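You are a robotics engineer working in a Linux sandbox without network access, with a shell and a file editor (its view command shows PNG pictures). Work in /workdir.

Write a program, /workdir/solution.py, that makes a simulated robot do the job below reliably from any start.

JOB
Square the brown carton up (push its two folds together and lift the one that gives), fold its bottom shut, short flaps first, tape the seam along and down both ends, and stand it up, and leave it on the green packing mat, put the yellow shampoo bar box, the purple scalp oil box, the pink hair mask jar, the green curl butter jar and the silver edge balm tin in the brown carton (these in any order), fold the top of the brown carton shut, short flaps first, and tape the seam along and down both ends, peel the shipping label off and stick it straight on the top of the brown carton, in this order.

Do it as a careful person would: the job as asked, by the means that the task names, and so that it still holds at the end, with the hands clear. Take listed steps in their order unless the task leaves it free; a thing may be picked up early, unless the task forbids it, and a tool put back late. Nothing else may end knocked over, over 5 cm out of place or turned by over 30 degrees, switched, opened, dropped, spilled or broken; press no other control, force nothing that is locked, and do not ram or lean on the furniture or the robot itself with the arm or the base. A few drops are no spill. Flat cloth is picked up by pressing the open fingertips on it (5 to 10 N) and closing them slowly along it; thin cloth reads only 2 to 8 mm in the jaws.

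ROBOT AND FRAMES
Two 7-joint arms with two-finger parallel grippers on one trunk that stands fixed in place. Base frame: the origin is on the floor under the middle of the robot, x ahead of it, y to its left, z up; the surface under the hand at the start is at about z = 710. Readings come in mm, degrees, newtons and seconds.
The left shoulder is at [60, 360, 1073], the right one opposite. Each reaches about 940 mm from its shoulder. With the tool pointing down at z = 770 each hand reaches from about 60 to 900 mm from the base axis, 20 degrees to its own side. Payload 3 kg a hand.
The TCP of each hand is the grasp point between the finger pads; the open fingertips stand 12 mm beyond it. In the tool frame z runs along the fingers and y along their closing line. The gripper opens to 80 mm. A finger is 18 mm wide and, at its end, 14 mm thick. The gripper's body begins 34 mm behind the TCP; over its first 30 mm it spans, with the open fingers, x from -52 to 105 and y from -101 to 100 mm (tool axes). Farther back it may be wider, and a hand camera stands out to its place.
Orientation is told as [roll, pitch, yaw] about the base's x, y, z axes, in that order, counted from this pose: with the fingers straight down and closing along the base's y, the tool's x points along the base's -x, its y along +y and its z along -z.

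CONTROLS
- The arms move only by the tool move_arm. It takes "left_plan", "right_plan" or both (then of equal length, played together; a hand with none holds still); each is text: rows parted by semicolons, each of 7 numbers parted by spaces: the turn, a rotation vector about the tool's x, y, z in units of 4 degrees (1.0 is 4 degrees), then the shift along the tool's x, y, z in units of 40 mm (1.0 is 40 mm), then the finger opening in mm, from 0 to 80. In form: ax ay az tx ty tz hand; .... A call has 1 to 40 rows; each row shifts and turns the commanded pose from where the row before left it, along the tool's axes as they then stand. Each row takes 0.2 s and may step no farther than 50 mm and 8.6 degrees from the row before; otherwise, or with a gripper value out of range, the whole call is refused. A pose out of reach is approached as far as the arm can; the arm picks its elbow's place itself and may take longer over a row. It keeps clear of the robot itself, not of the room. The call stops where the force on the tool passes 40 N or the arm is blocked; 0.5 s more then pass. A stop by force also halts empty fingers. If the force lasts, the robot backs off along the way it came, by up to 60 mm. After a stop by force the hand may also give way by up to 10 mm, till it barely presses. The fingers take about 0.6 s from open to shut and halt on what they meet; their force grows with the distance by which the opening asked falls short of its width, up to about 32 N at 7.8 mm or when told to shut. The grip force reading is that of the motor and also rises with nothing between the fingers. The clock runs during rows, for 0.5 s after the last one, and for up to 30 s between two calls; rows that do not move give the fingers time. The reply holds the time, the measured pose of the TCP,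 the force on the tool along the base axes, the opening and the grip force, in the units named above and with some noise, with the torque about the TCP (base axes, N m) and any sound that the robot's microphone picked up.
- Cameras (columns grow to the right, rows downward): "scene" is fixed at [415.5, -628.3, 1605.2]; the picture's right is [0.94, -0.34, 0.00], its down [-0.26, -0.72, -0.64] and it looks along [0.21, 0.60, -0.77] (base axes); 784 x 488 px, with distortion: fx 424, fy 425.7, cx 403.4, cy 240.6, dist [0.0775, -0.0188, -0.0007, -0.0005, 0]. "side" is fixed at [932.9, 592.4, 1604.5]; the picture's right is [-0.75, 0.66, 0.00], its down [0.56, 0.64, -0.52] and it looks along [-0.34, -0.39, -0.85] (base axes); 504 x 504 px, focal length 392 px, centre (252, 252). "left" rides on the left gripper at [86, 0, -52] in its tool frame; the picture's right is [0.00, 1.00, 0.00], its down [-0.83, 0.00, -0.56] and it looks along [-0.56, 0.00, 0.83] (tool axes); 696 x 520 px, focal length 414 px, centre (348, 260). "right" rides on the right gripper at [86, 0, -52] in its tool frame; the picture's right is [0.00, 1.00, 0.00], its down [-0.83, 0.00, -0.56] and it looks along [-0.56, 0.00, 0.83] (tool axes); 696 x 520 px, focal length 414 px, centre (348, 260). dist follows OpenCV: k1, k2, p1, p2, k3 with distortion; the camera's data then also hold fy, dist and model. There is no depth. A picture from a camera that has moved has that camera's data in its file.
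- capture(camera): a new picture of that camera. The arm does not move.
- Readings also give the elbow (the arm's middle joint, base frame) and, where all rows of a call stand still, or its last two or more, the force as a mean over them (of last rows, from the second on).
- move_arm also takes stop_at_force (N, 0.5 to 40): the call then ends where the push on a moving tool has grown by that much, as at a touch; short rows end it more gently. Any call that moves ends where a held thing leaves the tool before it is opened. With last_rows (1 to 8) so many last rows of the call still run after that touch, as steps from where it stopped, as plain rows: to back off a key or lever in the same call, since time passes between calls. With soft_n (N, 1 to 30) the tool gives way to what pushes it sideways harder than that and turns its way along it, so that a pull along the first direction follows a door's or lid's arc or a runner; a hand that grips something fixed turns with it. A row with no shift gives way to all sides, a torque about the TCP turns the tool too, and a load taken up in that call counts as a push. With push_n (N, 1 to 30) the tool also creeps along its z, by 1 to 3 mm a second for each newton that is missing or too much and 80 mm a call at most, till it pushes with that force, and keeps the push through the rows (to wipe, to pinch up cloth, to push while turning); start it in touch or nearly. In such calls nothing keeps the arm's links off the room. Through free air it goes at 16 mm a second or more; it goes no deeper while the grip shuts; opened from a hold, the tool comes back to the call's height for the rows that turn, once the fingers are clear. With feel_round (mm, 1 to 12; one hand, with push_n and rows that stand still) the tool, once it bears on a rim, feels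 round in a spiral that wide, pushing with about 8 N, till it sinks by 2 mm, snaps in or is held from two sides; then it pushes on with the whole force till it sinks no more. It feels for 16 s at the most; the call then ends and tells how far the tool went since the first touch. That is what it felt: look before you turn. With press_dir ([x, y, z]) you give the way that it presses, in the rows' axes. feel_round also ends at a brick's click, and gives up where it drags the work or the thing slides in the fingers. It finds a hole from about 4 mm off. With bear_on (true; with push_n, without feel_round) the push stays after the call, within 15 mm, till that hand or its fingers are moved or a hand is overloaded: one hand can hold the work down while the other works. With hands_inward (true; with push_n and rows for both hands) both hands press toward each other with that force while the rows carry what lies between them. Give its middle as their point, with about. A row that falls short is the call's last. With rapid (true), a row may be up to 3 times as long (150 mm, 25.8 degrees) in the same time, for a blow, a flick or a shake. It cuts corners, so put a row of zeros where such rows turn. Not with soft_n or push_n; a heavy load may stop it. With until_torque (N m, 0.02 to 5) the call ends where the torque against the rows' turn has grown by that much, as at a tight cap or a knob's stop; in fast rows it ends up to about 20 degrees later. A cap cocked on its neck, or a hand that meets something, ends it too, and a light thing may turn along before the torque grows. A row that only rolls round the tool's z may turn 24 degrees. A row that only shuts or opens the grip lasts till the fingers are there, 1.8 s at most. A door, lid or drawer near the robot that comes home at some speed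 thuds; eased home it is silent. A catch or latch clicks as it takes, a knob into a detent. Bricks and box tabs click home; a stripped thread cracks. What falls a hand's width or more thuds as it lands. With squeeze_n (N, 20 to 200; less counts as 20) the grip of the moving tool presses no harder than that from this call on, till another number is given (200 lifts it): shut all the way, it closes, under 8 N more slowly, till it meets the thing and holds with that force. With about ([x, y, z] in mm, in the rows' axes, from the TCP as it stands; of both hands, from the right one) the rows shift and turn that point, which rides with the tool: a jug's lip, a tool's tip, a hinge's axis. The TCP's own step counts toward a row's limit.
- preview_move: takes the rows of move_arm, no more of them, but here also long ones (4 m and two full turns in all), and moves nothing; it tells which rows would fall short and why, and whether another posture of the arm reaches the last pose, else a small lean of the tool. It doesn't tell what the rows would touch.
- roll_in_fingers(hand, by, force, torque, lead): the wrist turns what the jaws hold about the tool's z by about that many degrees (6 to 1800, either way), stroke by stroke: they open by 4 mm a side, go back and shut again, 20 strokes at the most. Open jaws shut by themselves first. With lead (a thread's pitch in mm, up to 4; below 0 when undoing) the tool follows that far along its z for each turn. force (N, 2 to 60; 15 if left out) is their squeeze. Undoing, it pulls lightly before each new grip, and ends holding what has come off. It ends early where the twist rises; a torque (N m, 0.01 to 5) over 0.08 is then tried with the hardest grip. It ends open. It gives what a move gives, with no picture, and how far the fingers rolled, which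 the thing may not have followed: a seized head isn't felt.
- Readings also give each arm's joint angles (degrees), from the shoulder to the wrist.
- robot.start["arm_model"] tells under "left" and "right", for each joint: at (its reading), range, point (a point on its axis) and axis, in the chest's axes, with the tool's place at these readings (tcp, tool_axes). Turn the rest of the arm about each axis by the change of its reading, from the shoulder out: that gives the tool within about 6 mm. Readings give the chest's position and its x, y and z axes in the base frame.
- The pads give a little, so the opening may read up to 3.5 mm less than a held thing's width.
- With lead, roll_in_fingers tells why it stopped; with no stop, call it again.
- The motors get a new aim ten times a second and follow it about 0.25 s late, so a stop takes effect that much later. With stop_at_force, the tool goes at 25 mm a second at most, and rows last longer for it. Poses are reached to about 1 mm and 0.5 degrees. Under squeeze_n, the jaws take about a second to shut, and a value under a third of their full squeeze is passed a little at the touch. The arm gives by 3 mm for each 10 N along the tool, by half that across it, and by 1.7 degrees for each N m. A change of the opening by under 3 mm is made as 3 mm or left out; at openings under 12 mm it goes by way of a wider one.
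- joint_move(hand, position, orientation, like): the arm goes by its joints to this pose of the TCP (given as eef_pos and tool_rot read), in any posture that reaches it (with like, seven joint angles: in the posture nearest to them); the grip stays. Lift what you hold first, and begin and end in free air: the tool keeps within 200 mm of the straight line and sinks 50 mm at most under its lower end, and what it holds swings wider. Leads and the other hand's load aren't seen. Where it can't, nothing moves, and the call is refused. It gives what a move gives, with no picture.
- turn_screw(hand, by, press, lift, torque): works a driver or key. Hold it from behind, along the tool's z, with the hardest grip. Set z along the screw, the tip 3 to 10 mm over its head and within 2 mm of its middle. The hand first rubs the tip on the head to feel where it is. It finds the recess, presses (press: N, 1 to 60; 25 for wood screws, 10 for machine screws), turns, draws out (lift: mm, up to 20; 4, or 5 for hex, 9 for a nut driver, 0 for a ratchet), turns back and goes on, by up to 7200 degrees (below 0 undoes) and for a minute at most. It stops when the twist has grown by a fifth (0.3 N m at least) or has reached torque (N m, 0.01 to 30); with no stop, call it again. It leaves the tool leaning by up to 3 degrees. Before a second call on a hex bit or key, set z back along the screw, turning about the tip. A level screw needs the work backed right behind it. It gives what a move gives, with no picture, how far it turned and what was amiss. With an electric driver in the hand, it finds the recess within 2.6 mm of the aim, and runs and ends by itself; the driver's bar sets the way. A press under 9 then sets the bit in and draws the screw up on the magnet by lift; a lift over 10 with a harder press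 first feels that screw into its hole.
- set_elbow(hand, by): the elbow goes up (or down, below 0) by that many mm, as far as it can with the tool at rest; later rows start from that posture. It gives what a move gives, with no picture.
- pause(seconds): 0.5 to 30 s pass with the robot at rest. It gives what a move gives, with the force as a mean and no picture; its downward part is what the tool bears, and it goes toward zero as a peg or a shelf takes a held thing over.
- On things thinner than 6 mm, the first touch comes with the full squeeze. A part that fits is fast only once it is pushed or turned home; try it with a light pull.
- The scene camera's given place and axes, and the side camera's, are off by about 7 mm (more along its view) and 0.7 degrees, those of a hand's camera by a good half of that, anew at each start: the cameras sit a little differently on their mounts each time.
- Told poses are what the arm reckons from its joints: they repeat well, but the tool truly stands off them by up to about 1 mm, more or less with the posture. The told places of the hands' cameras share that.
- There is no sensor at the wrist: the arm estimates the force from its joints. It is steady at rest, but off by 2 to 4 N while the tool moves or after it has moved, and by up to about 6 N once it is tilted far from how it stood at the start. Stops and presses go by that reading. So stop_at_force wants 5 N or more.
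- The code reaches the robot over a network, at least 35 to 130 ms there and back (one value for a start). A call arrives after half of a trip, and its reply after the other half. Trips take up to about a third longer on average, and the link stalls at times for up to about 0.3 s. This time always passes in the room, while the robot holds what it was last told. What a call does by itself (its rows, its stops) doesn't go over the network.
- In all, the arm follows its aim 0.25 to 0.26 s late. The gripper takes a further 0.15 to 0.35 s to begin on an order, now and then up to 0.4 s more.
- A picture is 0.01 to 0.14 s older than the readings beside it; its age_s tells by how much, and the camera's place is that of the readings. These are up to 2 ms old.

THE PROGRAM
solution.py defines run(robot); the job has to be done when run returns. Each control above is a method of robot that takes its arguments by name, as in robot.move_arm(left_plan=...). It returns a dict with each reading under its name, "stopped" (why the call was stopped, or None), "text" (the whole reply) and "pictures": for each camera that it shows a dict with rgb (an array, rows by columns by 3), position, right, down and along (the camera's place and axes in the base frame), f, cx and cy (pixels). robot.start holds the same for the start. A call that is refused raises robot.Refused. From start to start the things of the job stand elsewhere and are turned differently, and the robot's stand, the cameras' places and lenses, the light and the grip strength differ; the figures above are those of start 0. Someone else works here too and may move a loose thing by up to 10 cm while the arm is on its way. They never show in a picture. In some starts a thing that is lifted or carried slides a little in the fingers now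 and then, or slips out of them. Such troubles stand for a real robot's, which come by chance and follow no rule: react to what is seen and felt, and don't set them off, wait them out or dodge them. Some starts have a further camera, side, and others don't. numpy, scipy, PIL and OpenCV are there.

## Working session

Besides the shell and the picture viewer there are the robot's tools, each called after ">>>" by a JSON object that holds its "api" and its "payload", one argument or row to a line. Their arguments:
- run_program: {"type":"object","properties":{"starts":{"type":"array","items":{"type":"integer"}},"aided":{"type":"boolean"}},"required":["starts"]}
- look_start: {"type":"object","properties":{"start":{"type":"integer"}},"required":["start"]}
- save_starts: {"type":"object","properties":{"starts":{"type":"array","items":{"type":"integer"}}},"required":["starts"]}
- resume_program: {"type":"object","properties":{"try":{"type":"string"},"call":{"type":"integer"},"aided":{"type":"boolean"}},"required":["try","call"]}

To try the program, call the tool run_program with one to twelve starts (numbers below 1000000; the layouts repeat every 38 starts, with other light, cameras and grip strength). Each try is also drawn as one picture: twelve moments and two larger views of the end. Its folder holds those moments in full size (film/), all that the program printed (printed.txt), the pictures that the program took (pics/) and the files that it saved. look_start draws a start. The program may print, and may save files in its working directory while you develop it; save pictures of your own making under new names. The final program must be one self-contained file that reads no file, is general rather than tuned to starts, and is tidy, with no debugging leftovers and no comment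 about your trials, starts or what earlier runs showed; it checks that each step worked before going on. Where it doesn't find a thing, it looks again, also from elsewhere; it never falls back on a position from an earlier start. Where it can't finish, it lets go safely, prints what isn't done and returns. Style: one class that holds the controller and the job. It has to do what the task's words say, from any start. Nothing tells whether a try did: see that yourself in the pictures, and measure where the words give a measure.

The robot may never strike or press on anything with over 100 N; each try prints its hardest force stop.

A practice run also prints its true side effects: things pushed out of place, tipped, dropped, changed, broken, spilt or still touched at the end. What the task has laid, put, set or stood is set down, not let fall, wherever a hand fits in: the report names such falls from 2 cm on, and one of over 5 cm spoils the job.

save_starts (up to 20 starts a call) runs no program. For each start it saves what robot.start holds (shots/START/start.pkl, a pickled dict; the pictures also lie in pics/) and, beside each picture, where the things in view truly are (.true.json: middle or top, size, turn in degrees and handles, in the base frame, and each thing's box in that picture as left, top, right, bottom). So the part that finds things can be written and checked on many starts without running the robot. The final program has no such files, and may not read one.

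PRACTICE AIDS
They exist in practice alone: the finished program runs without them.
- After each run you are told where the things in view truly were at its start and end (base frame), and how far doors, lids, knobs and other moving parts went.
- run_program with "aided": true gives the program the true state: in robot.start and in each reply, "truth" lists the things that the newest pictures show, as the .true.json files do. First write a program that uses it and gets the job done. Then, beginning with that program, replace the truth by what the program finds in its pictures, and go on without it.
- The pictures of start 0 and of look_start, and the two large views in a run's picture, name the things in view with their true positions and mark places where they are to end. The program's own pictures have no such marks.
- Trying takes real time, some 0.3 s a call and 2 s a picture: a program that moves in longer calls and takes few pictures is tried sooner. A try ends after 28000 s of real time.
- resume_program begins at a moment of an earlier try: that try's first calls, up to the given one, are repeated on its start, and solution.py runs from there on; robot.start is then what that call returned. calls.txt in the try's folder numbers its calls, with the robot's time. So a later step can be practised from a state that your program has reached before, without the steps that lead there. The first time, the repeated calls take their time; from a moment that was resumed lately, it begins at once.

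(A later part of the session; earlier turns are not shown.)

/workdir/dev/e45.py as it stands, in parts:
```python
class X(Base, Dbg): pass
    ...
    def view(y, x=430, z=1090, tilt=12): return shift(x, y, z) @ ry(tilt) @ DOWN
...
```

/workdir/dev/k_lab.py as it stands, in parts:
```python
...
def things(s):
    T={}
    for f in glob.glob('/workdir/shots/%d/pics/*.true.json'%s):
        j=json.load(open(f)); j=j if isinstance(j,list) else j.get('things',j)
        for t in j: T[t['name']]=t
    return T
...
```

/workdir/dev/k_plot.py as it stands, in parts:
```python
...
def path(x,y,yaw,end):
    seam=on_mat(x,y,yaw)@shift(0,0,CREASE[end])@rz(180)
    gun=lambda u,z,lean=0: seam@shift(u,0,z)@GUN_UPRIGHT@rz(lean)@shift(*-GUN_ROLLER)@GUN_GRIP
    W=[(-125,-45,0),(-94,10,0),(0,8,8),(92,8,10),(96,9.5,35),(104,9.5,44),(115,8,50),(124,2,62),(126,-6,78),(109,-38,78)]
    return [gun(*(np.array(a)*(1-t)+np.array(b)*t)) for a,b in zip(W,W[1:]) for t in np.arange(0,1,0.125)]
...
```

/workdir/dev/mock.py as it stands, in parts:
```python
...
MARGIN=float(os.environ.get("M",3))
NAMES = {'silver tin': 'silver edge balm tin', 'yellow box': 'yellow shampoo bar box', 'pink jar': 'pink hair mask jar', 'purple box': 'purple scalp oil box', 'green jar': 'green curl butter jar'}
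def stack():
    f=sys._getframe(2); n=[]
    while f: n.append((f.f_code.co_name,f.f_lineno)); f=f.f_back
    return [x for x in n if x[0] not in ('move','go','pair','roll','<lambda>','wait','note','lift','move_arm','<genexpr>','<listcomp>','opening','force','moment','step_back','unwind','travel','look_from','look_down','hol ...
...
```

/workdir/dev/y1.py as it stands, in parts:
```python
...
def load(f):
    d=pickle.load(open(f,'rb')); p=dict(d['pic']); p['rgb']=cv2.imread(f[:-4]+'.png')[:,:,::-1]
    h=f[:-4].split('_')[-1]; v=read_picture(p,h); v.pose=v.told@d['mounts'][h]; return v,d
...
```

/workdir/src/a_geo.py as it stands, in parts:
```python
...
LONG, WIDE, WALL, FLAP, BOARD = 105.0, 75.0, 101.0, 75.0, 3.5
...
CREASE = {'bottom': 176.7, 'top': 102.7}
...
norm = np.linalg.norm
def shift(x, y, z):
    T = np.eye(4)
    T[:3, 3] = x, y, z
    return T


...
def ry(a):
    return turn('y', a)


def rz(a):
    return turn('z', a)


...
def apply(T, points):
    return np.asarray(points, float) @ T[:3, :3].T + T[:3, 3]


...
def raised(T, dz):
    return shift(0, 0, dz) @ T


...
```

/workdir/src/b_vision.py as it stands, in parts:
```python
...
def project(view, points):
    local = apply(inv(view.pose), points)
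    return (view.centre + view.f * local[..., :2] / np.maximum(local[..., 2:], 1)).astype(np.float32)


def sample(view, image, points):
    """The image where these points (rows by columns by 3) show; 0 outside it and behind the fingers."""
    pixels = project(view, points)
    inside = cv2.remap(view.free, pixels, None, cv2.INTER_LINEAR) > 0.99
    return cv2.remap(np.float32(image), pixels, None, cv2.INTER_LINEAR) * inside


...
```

```bash
cd /workdir; ls runs/082_start132/*.png | head -40 | xargs -n1 basename | tr '\n' ' '; cat dev/y1.py | head -20; cat dev/mont.py | head -20
```

```text
001_survey_left.png 002_survey_left.png 003_survey_right.png 004_survey_right.png 005_seek_right.png 006_seek_right.png 007_seek_right.png 008_see-carton_left.png 009_see-carton_right.png 010_see-carton_left.png 011_see-carton_right.png 012_see-carton_left.png 013_see-carton_right.png 014_see-carton_left.png 015_see-carton_right.png 016_see-carton_left.png 017_see-carton_right.png 018_see-carton_left.png 019_see-carton_right.png 020_see-carton_left.png 021_see-carton_right.png 022_see-carton_left.png 023_see-carton_right.png 024_see-carton_left.png 025_see-carton_right.png 026_seek_right.png 027_seek_right.png 028_see-carton_left.png 029_see-carton_right.png 030_seam-is-taped_right.png 031_seam-is-taped_right.png 032_seek_right.png 033_seek_right.png 034_see-carton_left.png 035_see-carton_right.png 036_seam-is-taped_right.png 037_seam-is-taped_right.png 038_seek_right.png 039_seek_right.png 040_see-carton_left.png import sys,glob,pickle; sys.path.insert(0,'/workdir')
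from solution import *
def load(f):
    d=pickle.load(open(f,'rb')); p=dict(d['pic']); p['rgb']=cv2.imread(f[:-4]+'.png')[:,:,::-1]
    h=f[:-4].split('_')[-1]; v=read_picture(p,h); v.pose=v.told@d['mounts'][h]; return v,d
def true(d):
    T={t['name']:t for t in d['truth']}; c=T['brown carton']
    w=[t['now'] for n,t in T.items() if 'now' in t and n.endswith(('left wall','right wall'))]
    return c,T,w
if __name__=='__main__':
    v,d=load('/workdir/runs/078_start127/021_see-carton_right.pkl')
    for t in d['truth']:
        if 'carton' in t['name']: print({k:t[k] for k in t if k!='box'})
import sys
from PIL import Image, ImageDraw
# usage: mont.py out cols scale rot files...
out,cols,scale,rot=sys.argv[1],int(sys.argv[2]),float(sys.argv[3]),int(sys.argv[4])
ims=[]
for f in sys.argv[5:]:
    im=Image.open(f).convert('RGB')
    if rot: im=im.rotate(rot,expand=True)
    im=im.resize((int(im.width*scale),int(im.height*scale)),Image.LANCZOS)
    ImageDraw.Draw(im).text((4,4),f.split('/')[-1],fill=(0,255,255))
    ims.append(im)
w=max(i.width for i in ims);h=max(i.height for i in ims)
W=Image.new('RGB',(w*cols,h*((len(ims)+cols-1)//cols)))
for i,im in enumerate(ims): W.paste(im,((i%cols)*w,(i//cols)*h))
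W.save(out)
```

```bash
cd /workdir; d=runs/082_start132; python dev/mont.py /tmp/m.png 2 0.8 0 $d/028*.png $d/029*.png $d/030*.png $d/031*.png
cat > dev/y2.py <<'EOF'
import sys; sys.path.insert(0,'/workdir/dev')
from y1 import *
def hues(view, frame, places):
    bands = np.array([np.linspace(-46, -34, 7), np.linspace(-14, 14, 7), np.linspace(34, 46, 7)])
    points = apply(frame, [[(x + dx, y, 0) for dx in (-4, 0, 4) for y in band] for x in places for band in bands])
    h = np.stack([np.median(sample(view, image, points), 1) for image in (view.warmth, view.tint)], 1).reshape(-1, 3, 2)
    return norm(h[:, ::2] - h[:, 1:2], axis=2).min(1)
for d in sorted(glob.glob('/workdir/runs/%s*'%sys.argv[1])):
    F=sorted(glob.glob(d+'/*.pkl')); I=[i for i,f in enumerate(F) if 'seam-is-taped' in f][::2]
    for i in I:
        V=[load(f) for f in F[i-2:i+2]]; st=V[2][1]['state']; top=st['carton']@shift(0,0,CREASE[st['shape'][0]])
        tails=[hues(v,fr@shift(-LONG-BOARD,0,0)@ry(90),(10,30)) for (v,_),fr in zip(V[2:],(top@rz(180),top))]
        seam=np.max([hues(v,raised(top,BOARD),range(-95,96,19)) for v,_ in V],0)
        print(d[-12:],F[i][-27:-24],st['shape'][0][0],'tails',np.round(np.ravel(tails),2),'seam',np.round([seam.min(),np.median(seam)],2))
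EOF
python dev/y2.py 082
```

```text
082_start131 027 b tails [0.35 0.35 1.09 1.09] seam [0.84 0.93]
082_start132 030 b tails [0.27 0.15 0.94 0.94] seam [0.87 1.06]
082_start132 036 b tails [0.19 0.09 0.95 0.94] seam [0.85 1.04]
082_start132 042 b tails [0.29 0.19 0.95 0.94] seam [0.84 1.03]
082_start133 027 b tails [0.34 0.35 1.03 1.02] seam [0.8  0.86]
082_start133 069 t tails [0.73 0.68 1.   0.99] seam [0.84 0.94]
082_start134 /02 b tails [0.66 0.68 0.86 0.87] seam [0.6  0.84]
082_start134 /07 t tails [0.9  0.82 1.   0.94] seam [0.89 0.95]
082_start136 026 b tails [0.45 0.47 1.05 1.02] seam [0.67 0.93]
082_start136 069 t tails [0.92 0.8  1.03 1.02] seam [0.93 1.  ]
082_start137 /02 b tails [0.68 0.73 0.84 0.81] seam [0.7 0.8]
082_start138 026 b tails [0.45 0.41 0.91 0.9 ] seam [0.78 0.91]
082_start138 068 t tails [0.03 0.03 0.01 0.01] seam [0.03 0.11]
082_start138 075 t tails [0.78 0.76 0.98 0.97] seam [0.88 0.96]
082_start139 025 b tails [0.54 0.52 0.96 0.91] seam [0.78 0.86]
082_start139 075 t tails [0.91 0.8  0.99 0.97] seam [0.91 0.97]
082_start140 /02 b tails [0.73 0.7  0.78 0.73] seam [0.87 0.94]
082_start142 026 b tails [0.78 0.6  0.91 0.89] seam [0.83 0.97]
082_start143 025 b tails [0.63 0.51 0.96 0.97] seam [0.78 0.92]
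082_start143 067 t tails [0.96 1.04 1.02 0.97] seam [0.94 1.04]
082_start145 027 b tails [0.59 0.5  0.99 1.  ] seam [0.73 0.92]
082_start145 070 t tails [0.92 0.86 1.05 0.98] seam [0.94 0.98]
```

View /tmp/m.png

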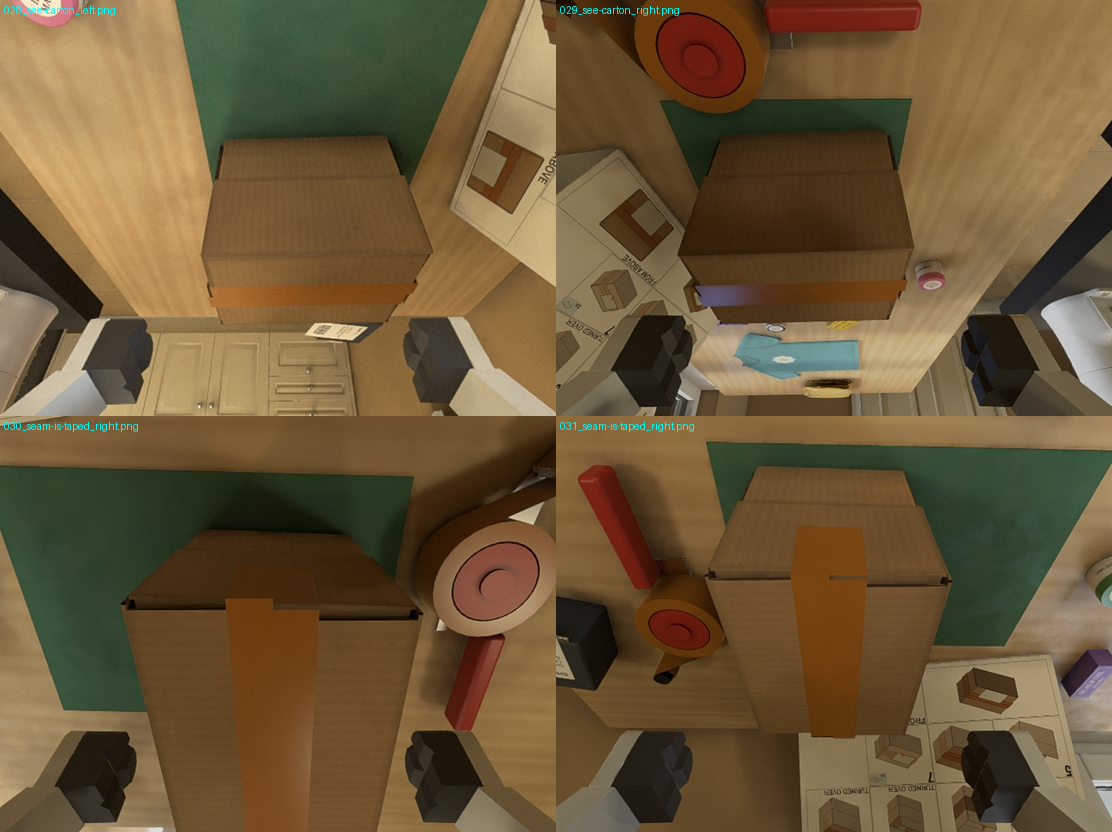

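```bash
cd /workdir; cat > dev/y3.py <<'EOF'
import sys; sys.path.insert(0,'/workdir/dev')
from y1 import *
def hues(view, frame, places):
    bands = np.array([np.linspace(-46, -34, 7), np.linspace(-14, 14, 7), np.linspace(34, 46, 7)])
    points = apply(frame, [[(x + dx, y, 0) for dx in (-4, 0, 4) for y in band] for x in places for band in bands])
    h = np.stack([np.median(sample(view, image, points), 1) for image in (view.warmth, view.tint, view.light)], 1).reshape(-1, 3, 3)
    d = h[:, 1:2]-h[:, ::2]
    return d[:,:,0].min(1), np.exp(h[:,1,2]).mean()
for r in sys.argv[1:]:
  for d in sorted(glob.glob('/workdir/runs/%s*'%r)):
    F=sorted(glob.glob(d+'/*.pkl')); I=[i for i,f in enumerate(F) if 'seam-is-taped' in f][::2]
    for i in I:
        V=[load(f) for f in F[i:i+2]]; st=V[0][1]['state']; top=st['carton']@shift(0,0,CREASE[st['shape'][0]])
        tails=[hues(v,fr@shift(-LONG-BOARD,0,0)@ry(90),(10,20,30,40,70,85)) for (v,_),fr in zip(V,(top@rz(180),top))]
        print(d[-12:],F[i].split('/')[-1][:3],st['shape'][0][0],*['%s L%3d'%(' '.join('%4d'%(100*x) for x in t[0]),t[1]) for t in tails],sep=' | ')
EOF
python dev/y3.py 078 082
```

```text
078_start114 | 026 | b |   69   68   61   60   56   -1 L 85 |   83   82   82   82   -1   -1 L 89
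078_start114 | 086 | t |   67   67   63   60   55   50 L 79 |    0    0   -1   85   85   86 L 95
078_start114 | 092 | t |   70   65   65   60   54   49 L 76 |   87   87   86   87   86   87 L 86
078_start115 | 026 | b |   80   77   76   79   -5   -4 L 53 |   -1   -1   -1    0   -1    0 L 88
078_start115 | 032 | b |   82   78   77   77   -4   -4 L 54 |    0   -1    0    0   -1    0 L 83
078_start115 | 044 | b |   53   53   42   38   27    0 L 41 |    0    0    0    1    0    0 L 90
078_start118 | 028 | b |   35   37   40   42    0   -1 L 48 |   97   93   94   94    0    0 L 81
078_start118 | 067 | t |   90   91   89   87   88   68 L 40 |   93   90   90   89   89   88 L 81
078_start120 | 063 | b |   51   48   51   47   -5  -11 L 50 |   95   92   95   95   -1    0 L 78
078_start120 | 102 | t |   70   66   72   73   78   72 L 45 |   -2   -1   -2   16   93   92 L 74
078_start120 | 108 | t |   74   70   75   72   76   75 L 43 |   92   91   91   91   90   89 L 77
078_start121 | 032 | b |   33   67   67   68   37   -1 L 47 |   86   85   83   83    0    0 L 78
078_start121 | 074 | t |   83   82   79   80   86   72 L 35 |   87   87   87   86   79   76 L 85
078_start122 | 026 | b |   53   54   56   53   -2   -5 L 59 |   92   92   92   93    0    0 L 81
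078_start122 | 074 | t |   87   87   82   89   97   87 L 50 |    0    0    0    0   88   84 L 99
078_start122 | 080 | t |   87   87   86   85   94   91 L 51 |    0    0    0    0   93   86 L 91
078_start122 | 086 | t |   83   86   84   83   97   87 L 53 |    0    0    0    0   90   85 L 94
078_start124 | 026 | b |   51   49   46   46   -4   -5 L 59 |   72   70   70   71    0    0 L 96
078_start124 | 085 | t |   79   78   80   85   74   62 L 46 |   -1    0    0    0   93   90 L 85
078_start124 | 091 | t |   80   77   76   85   70   64 L 46 |   89   89   89   91   93   88 L 77
078_start125 | 026 | b |   32   56   56   55   -1   -3 L 50 |    0    0    0    0   -1   -1 L 94
078_start125 | 032 | b |   23   46   51   52   13   -5 L 56 |   72   72   71   70    0    0 L 89
078_start125 | 077 | t |   90   87   83   77   89   78 L 40 |   82   83   83   83   79   76 L 78
078_start127 | 026 | b |   56   51   55   56   -3   -3 L 45 |   -2   -1   -1   -1    0   -1 L 70
078_start127 | 032 | b |   53   53   55   55   -2   -5 L 45 |   88   87   87   87    0   -1 L 70
078_start127 | 081 | t |   82   77   75   70   79   67 L 37 |   93   93   93   93   92   88 L 70
078_start128 | 027 | b |   47   44   45   45   -1   -2 L 51 |   91   90   90   91    0   -1 L 78
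078_start128 | 071 | t |   89   82   80   79   74   69 L 44 |   92   90   88   87   88   86 L 87
078_start129 | 027 | b |   56   56   56   56   -4   -4 L 43 |   94   93   92   92    0   -2 L 77
078_start129 | 069 | t |   80   75   74   75   76   65 L 37 |   97   94   93   91   90   86 L 75
078_start130 | 024 | b |   47   51   44   42   21   -6 L 51 |   81   78   79   77    0   -1 L 93
078_start130 | 076 | t |   68   67   67   62   83   74 L 40 |   85   85   83   86   86   82 L 89
082_start131 | 027 | b |   34   33   33   32   -5   -6 L 56 |   96   95   96   98   -1    0 L 76
082_start132 | 030 | b |   26   19   14   17   -8   -9 L 43 |   83   85   84   84   -1   -2 L 75
082_start132 | 036 | b |   19   14    7   16   -6   -7 L 43 |   85   83   84   84   -2   -2 L 78
082_start132 | 042 | b |   28   20   19   19   -7   -9 L 41 |   85   85   84   84   -2   -3 L 76
082_start133 | 027 | b |   33   33   33   35   -7   -9 L 66 |   91   91   90   90   -1   -1 L101
082_start133 | 069 | t |   66   64   61   68   61   59 L 54 |   89   87   88   86   85   84 L 97
082_start134 | 029 | b |   59   62   60   61   13   -2 L 66 |   77   77   78   78   -2   -1 L104
082_start134 | 073 | t |   78   72   70   68   70   63 L 51 |   88   85   83   82   79   75 L 90
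082_start136 | 026 | b |   42   42   44   41   -5   -7 L 51 |   93   91   90   91    0    0 L 78
082_start136 | 069 | t |   81   74   71   70   86   77 L 39 |   91   91   89   90   90   93 L 81
082_start137 | 027 | b |   62   65   65   65   11   -3 L 54 |   76   74   74   71    0   -1 L 91
082_start138 | 026 | b |   42   40   38   39   -5   -5 L 55 |   82   80   81   81    0   -1 L 89
082_start138 | 068 | t |   -6   -6   -5   12   71   60 L 48 |    0    0    0    6   88   85 L 93
082_start138 | 075 | t |   69   68   67   73   75   66 L 46 |   87   86   86   87   89   87 L 79
082_start139 | 025 | b |   49   50   46   51   -3   -6 L 50 |   86   84   82   82   -1   -1 L 77
082_start139 | 075 | t |   81   75   69   70   72   66 L 37 |   89   89   87   88   88   87 L 74
082_start140 | 028 | b |   66   63   63   64   -3   -7 L 71 |   71   67   67   68   -2   -1 L 85
082_start142 | 026 | b |   70   57   55   53   25   -2 L 57 |   81   80   80   79   -2   -2 L 76
082_start143 | 025 | b |   58   50   47   44   15   -7 L 49 |   85   85   86   85    0   -2 L 92
082_start143 | 067 | t |   85   88   89   88   87   85 L 45 |   89   88   85   86   86   90 L 83
082_start145 | 027 | b |   54   49   46   46    0   -3 L 58 |   87   88   88   89    0   -1 L 93
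082_start145 | 070 | t |   79   76   75   73   75   68 L 45 |   93   90   86   87   87   88 L 81
```

```bash
cd /workdir; grep -n "UNDONE" runs/082_start138/log.txt; awk '/LOOK/{l=NR} /UNDONE/{print l, NR}' runs/082_start138/log.txt; grep -B60 -m1 UNDONE runs/082_start138/log.txt | sed 's/\[[^]]*\] F\[[^]]*\] M\S* o\S* |/|/; s/C\[[^G]*//' | cut -c1-130 | head -50
```

```text
361:UNDONE tape_seam
354 361
 644 #323 grab:1166          | [633,-308,743] F[-1,1,7] M-0.2 o23.8 G[672,-291,742] t9 
 646 #324 grab:1173          | [632,-310,778] F[-2,0,-6] M-0.01 o21.9 G[671,-295,774] t16 
 649 #325 tape_seam:1225     | [632,-310,929] F[-1,2,-4] M0.16 o21.9 G[671,-294,930] t0 
 650 #326 tape_seam:1228     | [632,-310,929] F[-1,2,-4] M0.13 o21.9 G[671,-294,930] t0 
 652 #327 tape_seam:1228     | [632,-310,929] F[-1,2,-4] M0.13 o21.9 G[671,-294,930] t0 
 653 #328 tape_seam:1228     | [632,-310,929] F[-1,2,-4] M0.13 o21.9 G[671,-294,930] t0 
 654 #329 tape_seam:1228     | [632,-310,929] F[-1,2,-4] M0.12 o21.9 G[671,-294,930] t0 
 655 #330 tape_seam:1228     | [632,-310,929] F[-1,2,-4] M0.13 o21.9 G[671,-294,930] t0 
 657 #331 tape_seam:1228     | [632,-310,929] F[-1,2,-4] M0.12 o21.9 G[671,-294,930] t0 
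 658 #332 bear_down:735      | [632,-310,929] F[-1,2,-4] M0.14 o21.9 G[671,-294,930] t0 
 659 #333 bear_down:741      | [632,-310,929] F[-1,2,-4] M0.13 o21.9 G[671,-294,930] t0 
 665 #334 tape_seam:1232     | [778,-54,956] F[-2,-2,2] M0.19 o21.8 
 666 #335 dab:1212           | [767,-55,950] F[1,-2,2] M0.24 o21.8 
 667 #336 dab:1213           | [749,-55,950] F[0,-2,1] M0.27 o21.8 
 667 #337 dab:1214           | [767,-56,950] F[0,-2,-1] M0.22 o21.8 
 668 #338 dab:1212           | [768,-54,954] F[1,-2,-3] M0.22 o21.8 
 669 #339 dab:1213           | [745,-55,954] F[1,0,0] M-0.09 o21.8 
 670 #340 dab:1214           | [768,-55,954] F[0,-2,-1] M0.19 o21.8 
 671 #341 dab:1212           | [767,-55,965] F[1,0,-2] M0.3 o21.8 
 672 #342 dab:1213           | [749,-55,966] F[2,-1,-1] M0.23 o21.8 
 673 #343 dab:1214           | [768,-55,965] F[0,0,-2] M0.15 o21.8 
 674 #344 dab:1212           | [767,-54,969] F[1,1,-1] M0.24 o21.8 
 674 #345 dab:1213           | [745,-56,969] F[2,0,0] M-0.02 o21.8 
 675 #346 dab:1214           | [767,-54,969] F[-1,0,-1] M0.08 o21.8 
 676 #347 dab:1212           | [768,-54,983] F[-1,-2,-3] M0.14 o21.8 
 677 #348 dab:1213           | [750,-55,984] F[1,-1,-1] M0.21 o21.8 
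 678 #349 dab:1214           | [768,-55,984] F[0,-1,-2] M0.21 o21.8 
 679 #350 dab:1212           | [767,-55,987] F[1,-1,-2] M0.2 o21.8 
 680 #351 dab:1213           | [746,-55,987] F[1,-1,-1] M0.29 o21.8 
 680 #352 dab:1214           | [767,-55,988] F[1,0,0] M0.12 o21.8 
 682 #353 tape_seam:1236     | [739,-55,1024] F[0,-1,-2] M0.22 o21.8 
 684 #354 tape_seam:1239     | [737,-55,1005] F[0,-1,0] M0.15 o21.8 
 686 #355 tape_seam:1239     | [737,-54,1002] F[0,-1,0] M0.1 o21.8 
 687 #356 tape_seam:1239     | [737,-55,999] F[1,-2,-1] M0.26 o21.8 
 692 #357 tape_seam:1244     | [619,-56,997] F[2,0,-1] M0.29 o21.8 
 697 #358 tape_seam:1245     | [619,-56,996] F[1,0,-1] M0.19 o21.8 G[653,-119,887] t52 
 704 #359 tape_seam:1246     | [443,-59,984] F[0,0,-2] M0.53 o21.8 G[522,-121,900] t59 
 707 #360 tape_seam:1247     | [443,-59,984] F[0,0,-2] M0.37 o21.8 G[522,-121,900] t59 
 709 #361 bear_down:735      | [443,-59,984] F[0,0,-2] M0.39 o21.8 
 714 #362 tape_seam:1249     | [322,-60,878] F[0,-2,0] M0.63 o21.8 
 717 #363 tape_seam:1250     | [339,-60,847] F[-1,-4,-1] M0.67 o21.8 
 720 #364 tape_seam:1253     | [391,-59,914] F[-2,-3,0] M0.61 o22.1 
 721 #365 tape_seam:1253     | [401,-60,921] F[-3,-2,-2] M0.49 o22.1 
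 722 #366 tape_seam:1253     | [411,-61,928] F[-4,-2,0] M0.58 o22.1 
 723 #367 tape_seam:1253     | [422,-60,933] F[-3,-4,0] M0.66 o22.1 
 725 #368 tape_seam:1259     | [391,-59,953] F[0,0,-1] M0.47 o21.8 
 728 #369 tape_seam:1261     | [481,-248,1017] F[-1,3,3] M0.64 o21.8 G[536,-311,916] t53 
 733 #370 put_down:776       | [632,-310,762] F[-5,-1,8] M-0.43 o21.9 G[766,-301,744] t9 
 735 #371 put_down:777       | [632,-309,754] F[-1,0,3] M-0.03 o21.9 G[766,-298,747] t11 stopped in row 4 (right hand): the force 
 736 #372 put_down:778       | [632,-309,754] F[0,0,0] M-0.07 o51.8 
```

```bash
cd /workdir; cat > dev/y4.py <<'EOF'
import sys; sys.path.insert(0,'/workdir/dev')
from y1 import *
# crops around a fallen good
out=[]
for s,name,first in ((131,'green curl butter jar',53),(140,'silver edge balm tin',40),(142,'silver edge balm tin',40),(137,'yellow shampoo bar box',44)):
    row=[]
    for f in sorted(glob.glob('/workdir/runs/082_start%d/*_left.pkl'%s)):
        if int(f.split('/')[-1][:3])<first: continue
        v,d=load(f); t=[t for t in d['truth'] if t['name']==name]
        if not t or t[0]['tilt']<45: continue
        p=project(v,np.array([t[0]['centre']]))[0].astype(int)
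        if not(20<p[0]<676 and 20<p[1]<500): continue
        im=cv2.copyMakeBorder(cv2.imread(f[:-4]+'.png'),80,80,80,80,0)[p[1]:p[1]+160,p[0]:p[0]+160]
        im=cv2.resize(im,None,fx=1.5,fy=1.5); cv2.putText(im,'%d %s'%(s,f.split('/')[-1][:3]),(2,12),0,0.45,(255,255,0)); row.append(im); last=t[0]
        if len(row)==5: break
    print(s,last)
    out.append(np.hstack(row+[np.zeros((240,240,3),np.uint8)]*(5-len(row))))
cv2.imwrite('/tmp/m.png',np.vstack(out))
EOF
python dev/y4.py; grep -A22 -m1 "left the tool" runs/082_start137/log.txt | sed 's/| \[[^]]*\] F\[[^]]*\] M\S* o\S*//; s/C\[.*//' | cut -c1-130
```

```text
131 {'name': 'green curl butter jar', 'centre': [1041.0, 358.0, 735.0], 'size': [52.0, 52.0, 42.0], 'yaw': -13.0, 'tilt': 88, 'foot_top_z': [699.0, 772.0]}
140 {'name': 'silver edge balm tin', 'centre': [861.0, 223.0, 735.0], 'size': [50.0, 50.0, 28.0], 'yaw': 0.0, 'tilt': 87, 'foot_top_z': [700.0, 769.0]}
142 {'name': 'silver edge balm tin', 'centre': [551.0, 218.0, 726.0], 'size': [50.0, 50.0, 28.0], 'yaw': -43.0, 'tilt': 180, 'foot_top_z': [712.0, 740.0]}
137 {'name': 'yellow shampoo bar box', 'centre': [666.0, 388.0, 735.0], 'size': [68.0, 50.0, 30.0], 'yaw': -169.0, 'tilt': 90, 'foot_top_z': [710.0, 760.0]}
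 448 #248 load:1441          [648,220,974] F[0,0,0] M0.02 o0.0  
      q [9,22,8,101,-12,69,19] [-5,11,25,113,11,52,-78]
TROUBLE a hand did not get where it was sent (stopped in row 11 (left hand): the held thing left the tool; the commanded pose is n
 450 #249 draw_clear:791     [648,220,974] F[0,0,-1] M0.06 o30.0  
 451 #250 draw_clear:792     [652,214,1003] F[0,0,-2] M0.07 o30.0  
 454 #251 step_back:819      [626,332,1030] F[1,-2,0] M-0.01 o79.9  
LOOK 59 ('top', -82, -12) [656,96] 88.0 skew -2 off [0,0] -0 
 458 #254 is_packed:1459     [676,95,982] F[0,0,-3] M0.16 o79.9  
 459 #256 step_back:818      [676,96,991] F[1,-1,-3] M0.12 o79.9  
 462 #257 step_back:819      [627,332,1031] F[0,0,0] M-0.16 o79.9  
 465 #258 seek:916           [623,620,985] F[1,0,-1] M-0.1 o79.9  
 468 #260 seek:926           [636,387,985] F[0,-1,-1] M-0.06 o79.9  
SEEK 62 yellow box 2 [665,388,760] 12 tilt 0 ((68, 30, 50),) err [-0.8,0.3]
 472 #262 pick:1405          [666,388,804] F[1,0,0] M0.12 o79.9  
 474 #263 pick:1406          [666,388,766] F[0,0,1] M-0.11 o79.9  
TROUBLE a hand did not get where it was sent (stopped in row 3 (left hand): the force on the tool changed by as much as was asked;
 475 #264 draw_clear:791     [666,388,766] F[0,0,1] M-0.1 o79.9  
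 476 #265 draw_clear:792     [673,390,795] F[0,-2,-2] M-0.05 o79.9  
 478 #266 draw_clear:793     [672,390,990] F[1,0,0] M0.13 o79.9  
 482 #267 step_back:819      [626,331,1030] F[-1,-2,0] M-0.21 o79.9  
LOOK 64 ('top', -82, -12) [656,97] 88.0 skew -2 off [0,0] 0 
 485 #270 is_packed:1459     [675,96,981] F[0,-1,-1] M-0.02 o79.9  
 486 #272 step_back:818      [676,96,988] F[0,-2,0] M0.01 o79.9  
```

View /tmp/m.png

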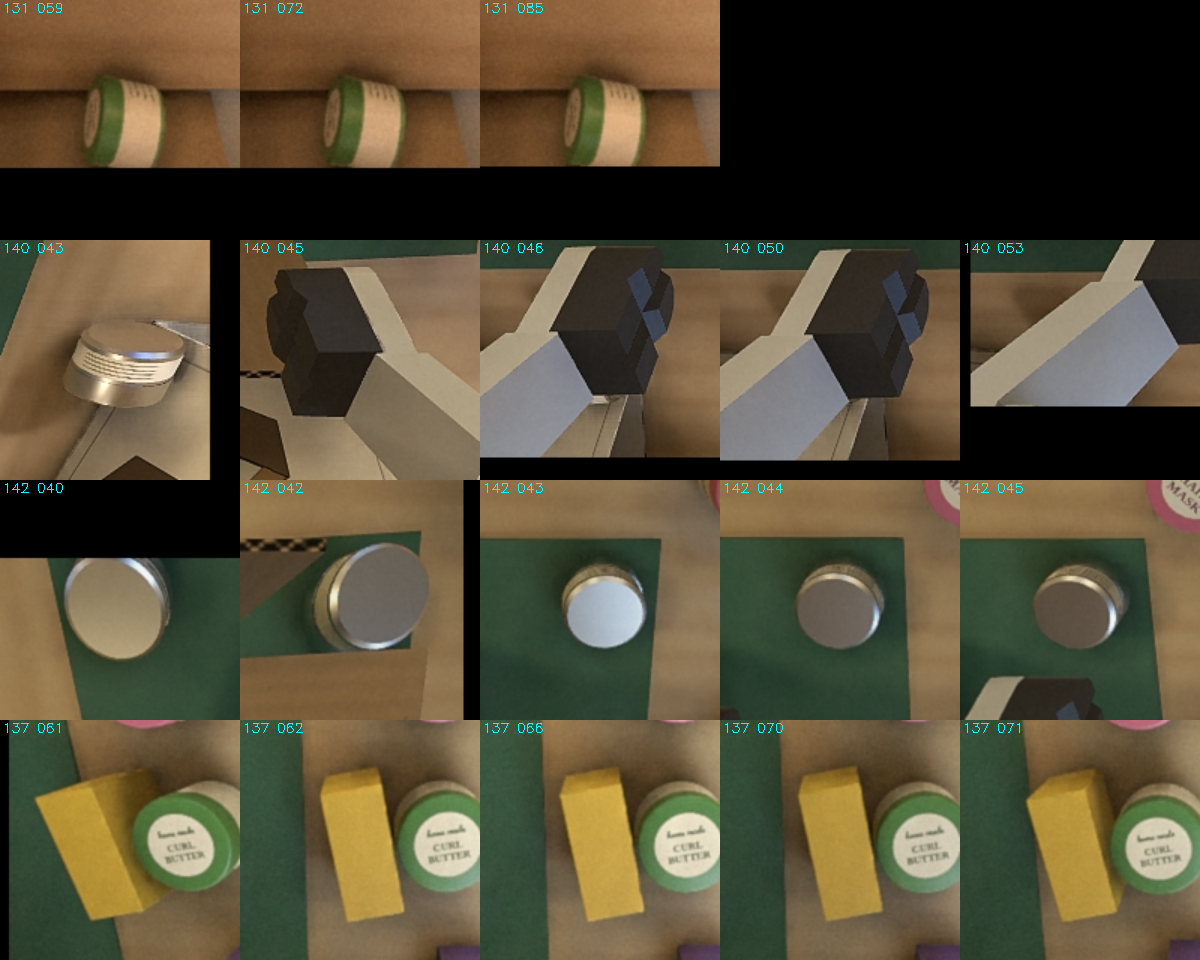

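```bash
cd /workdir
python - <<'EOF'
import sys; sys.path.insert(0,'dev')
from k_lab import *
import collections
D=collections.defaultdict(list)
for s in range(38):
    T=things(s); m=np.array(T['green packing mat']['top'][:2])
    for n,t in T.items():
        if 'brown carton' in n or 'mat' in n: continue
        c=t.get('centre') or t.get('top'); D[n].append([c[0],c[1],c[0]-m[0],c[1]-m[1],c[2],*t['size']])
for n,v in D.items():
    v=np.array(v); print(n,len(v),v.min(0).astype(int),v.max(0).astype(int))
EOF
python dev/mont.py /tmp/m.png 2 0.9 0 runs/082_start140/*end_scene.png runs/082_start131/*end_scene.png
```

```text
yellow shampoo bar box 38 [ 339  102 -271  147  725   68   50   30] [849 620 239 465 726  68  50  30]
purple scalp oil box 38 [ 375  212 -285  240  727   90   34   34] [902 570 233 465 728  90  34  34]
pink hair mask jar 38 [ 342  -56 -268  -72  731   52   52   42] [881 609 142 454 731  52  52  42]
green curl butter jar 38 [ 357  170 -280  106  731   52   52   42] [900 613 240 463 731  52  52  42]
silver edge balm tin 38 [ 341   50 -292  -60  724   50   50   28] [920 503 260 478 725  50  50  28]
shipping label 38 [ 465 -519 -181 -479  785   76  114    0] [ 735 -291   83 -437  785   76  114    0]
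red tape gun 26 [ 535 -351  -75 -322  739  307  125   58] [ 777 -137  117 -280  739  307  125   58]
carton leaflet 4 [ 890 -138  280  -93  843  420  193  265] [911  69 301  14 843 420 193 265]
label feeder 3 [ 601 -446  -59 -471  747  120  118   75] [ 696 -316   36 -451  747  120  118   75]
```

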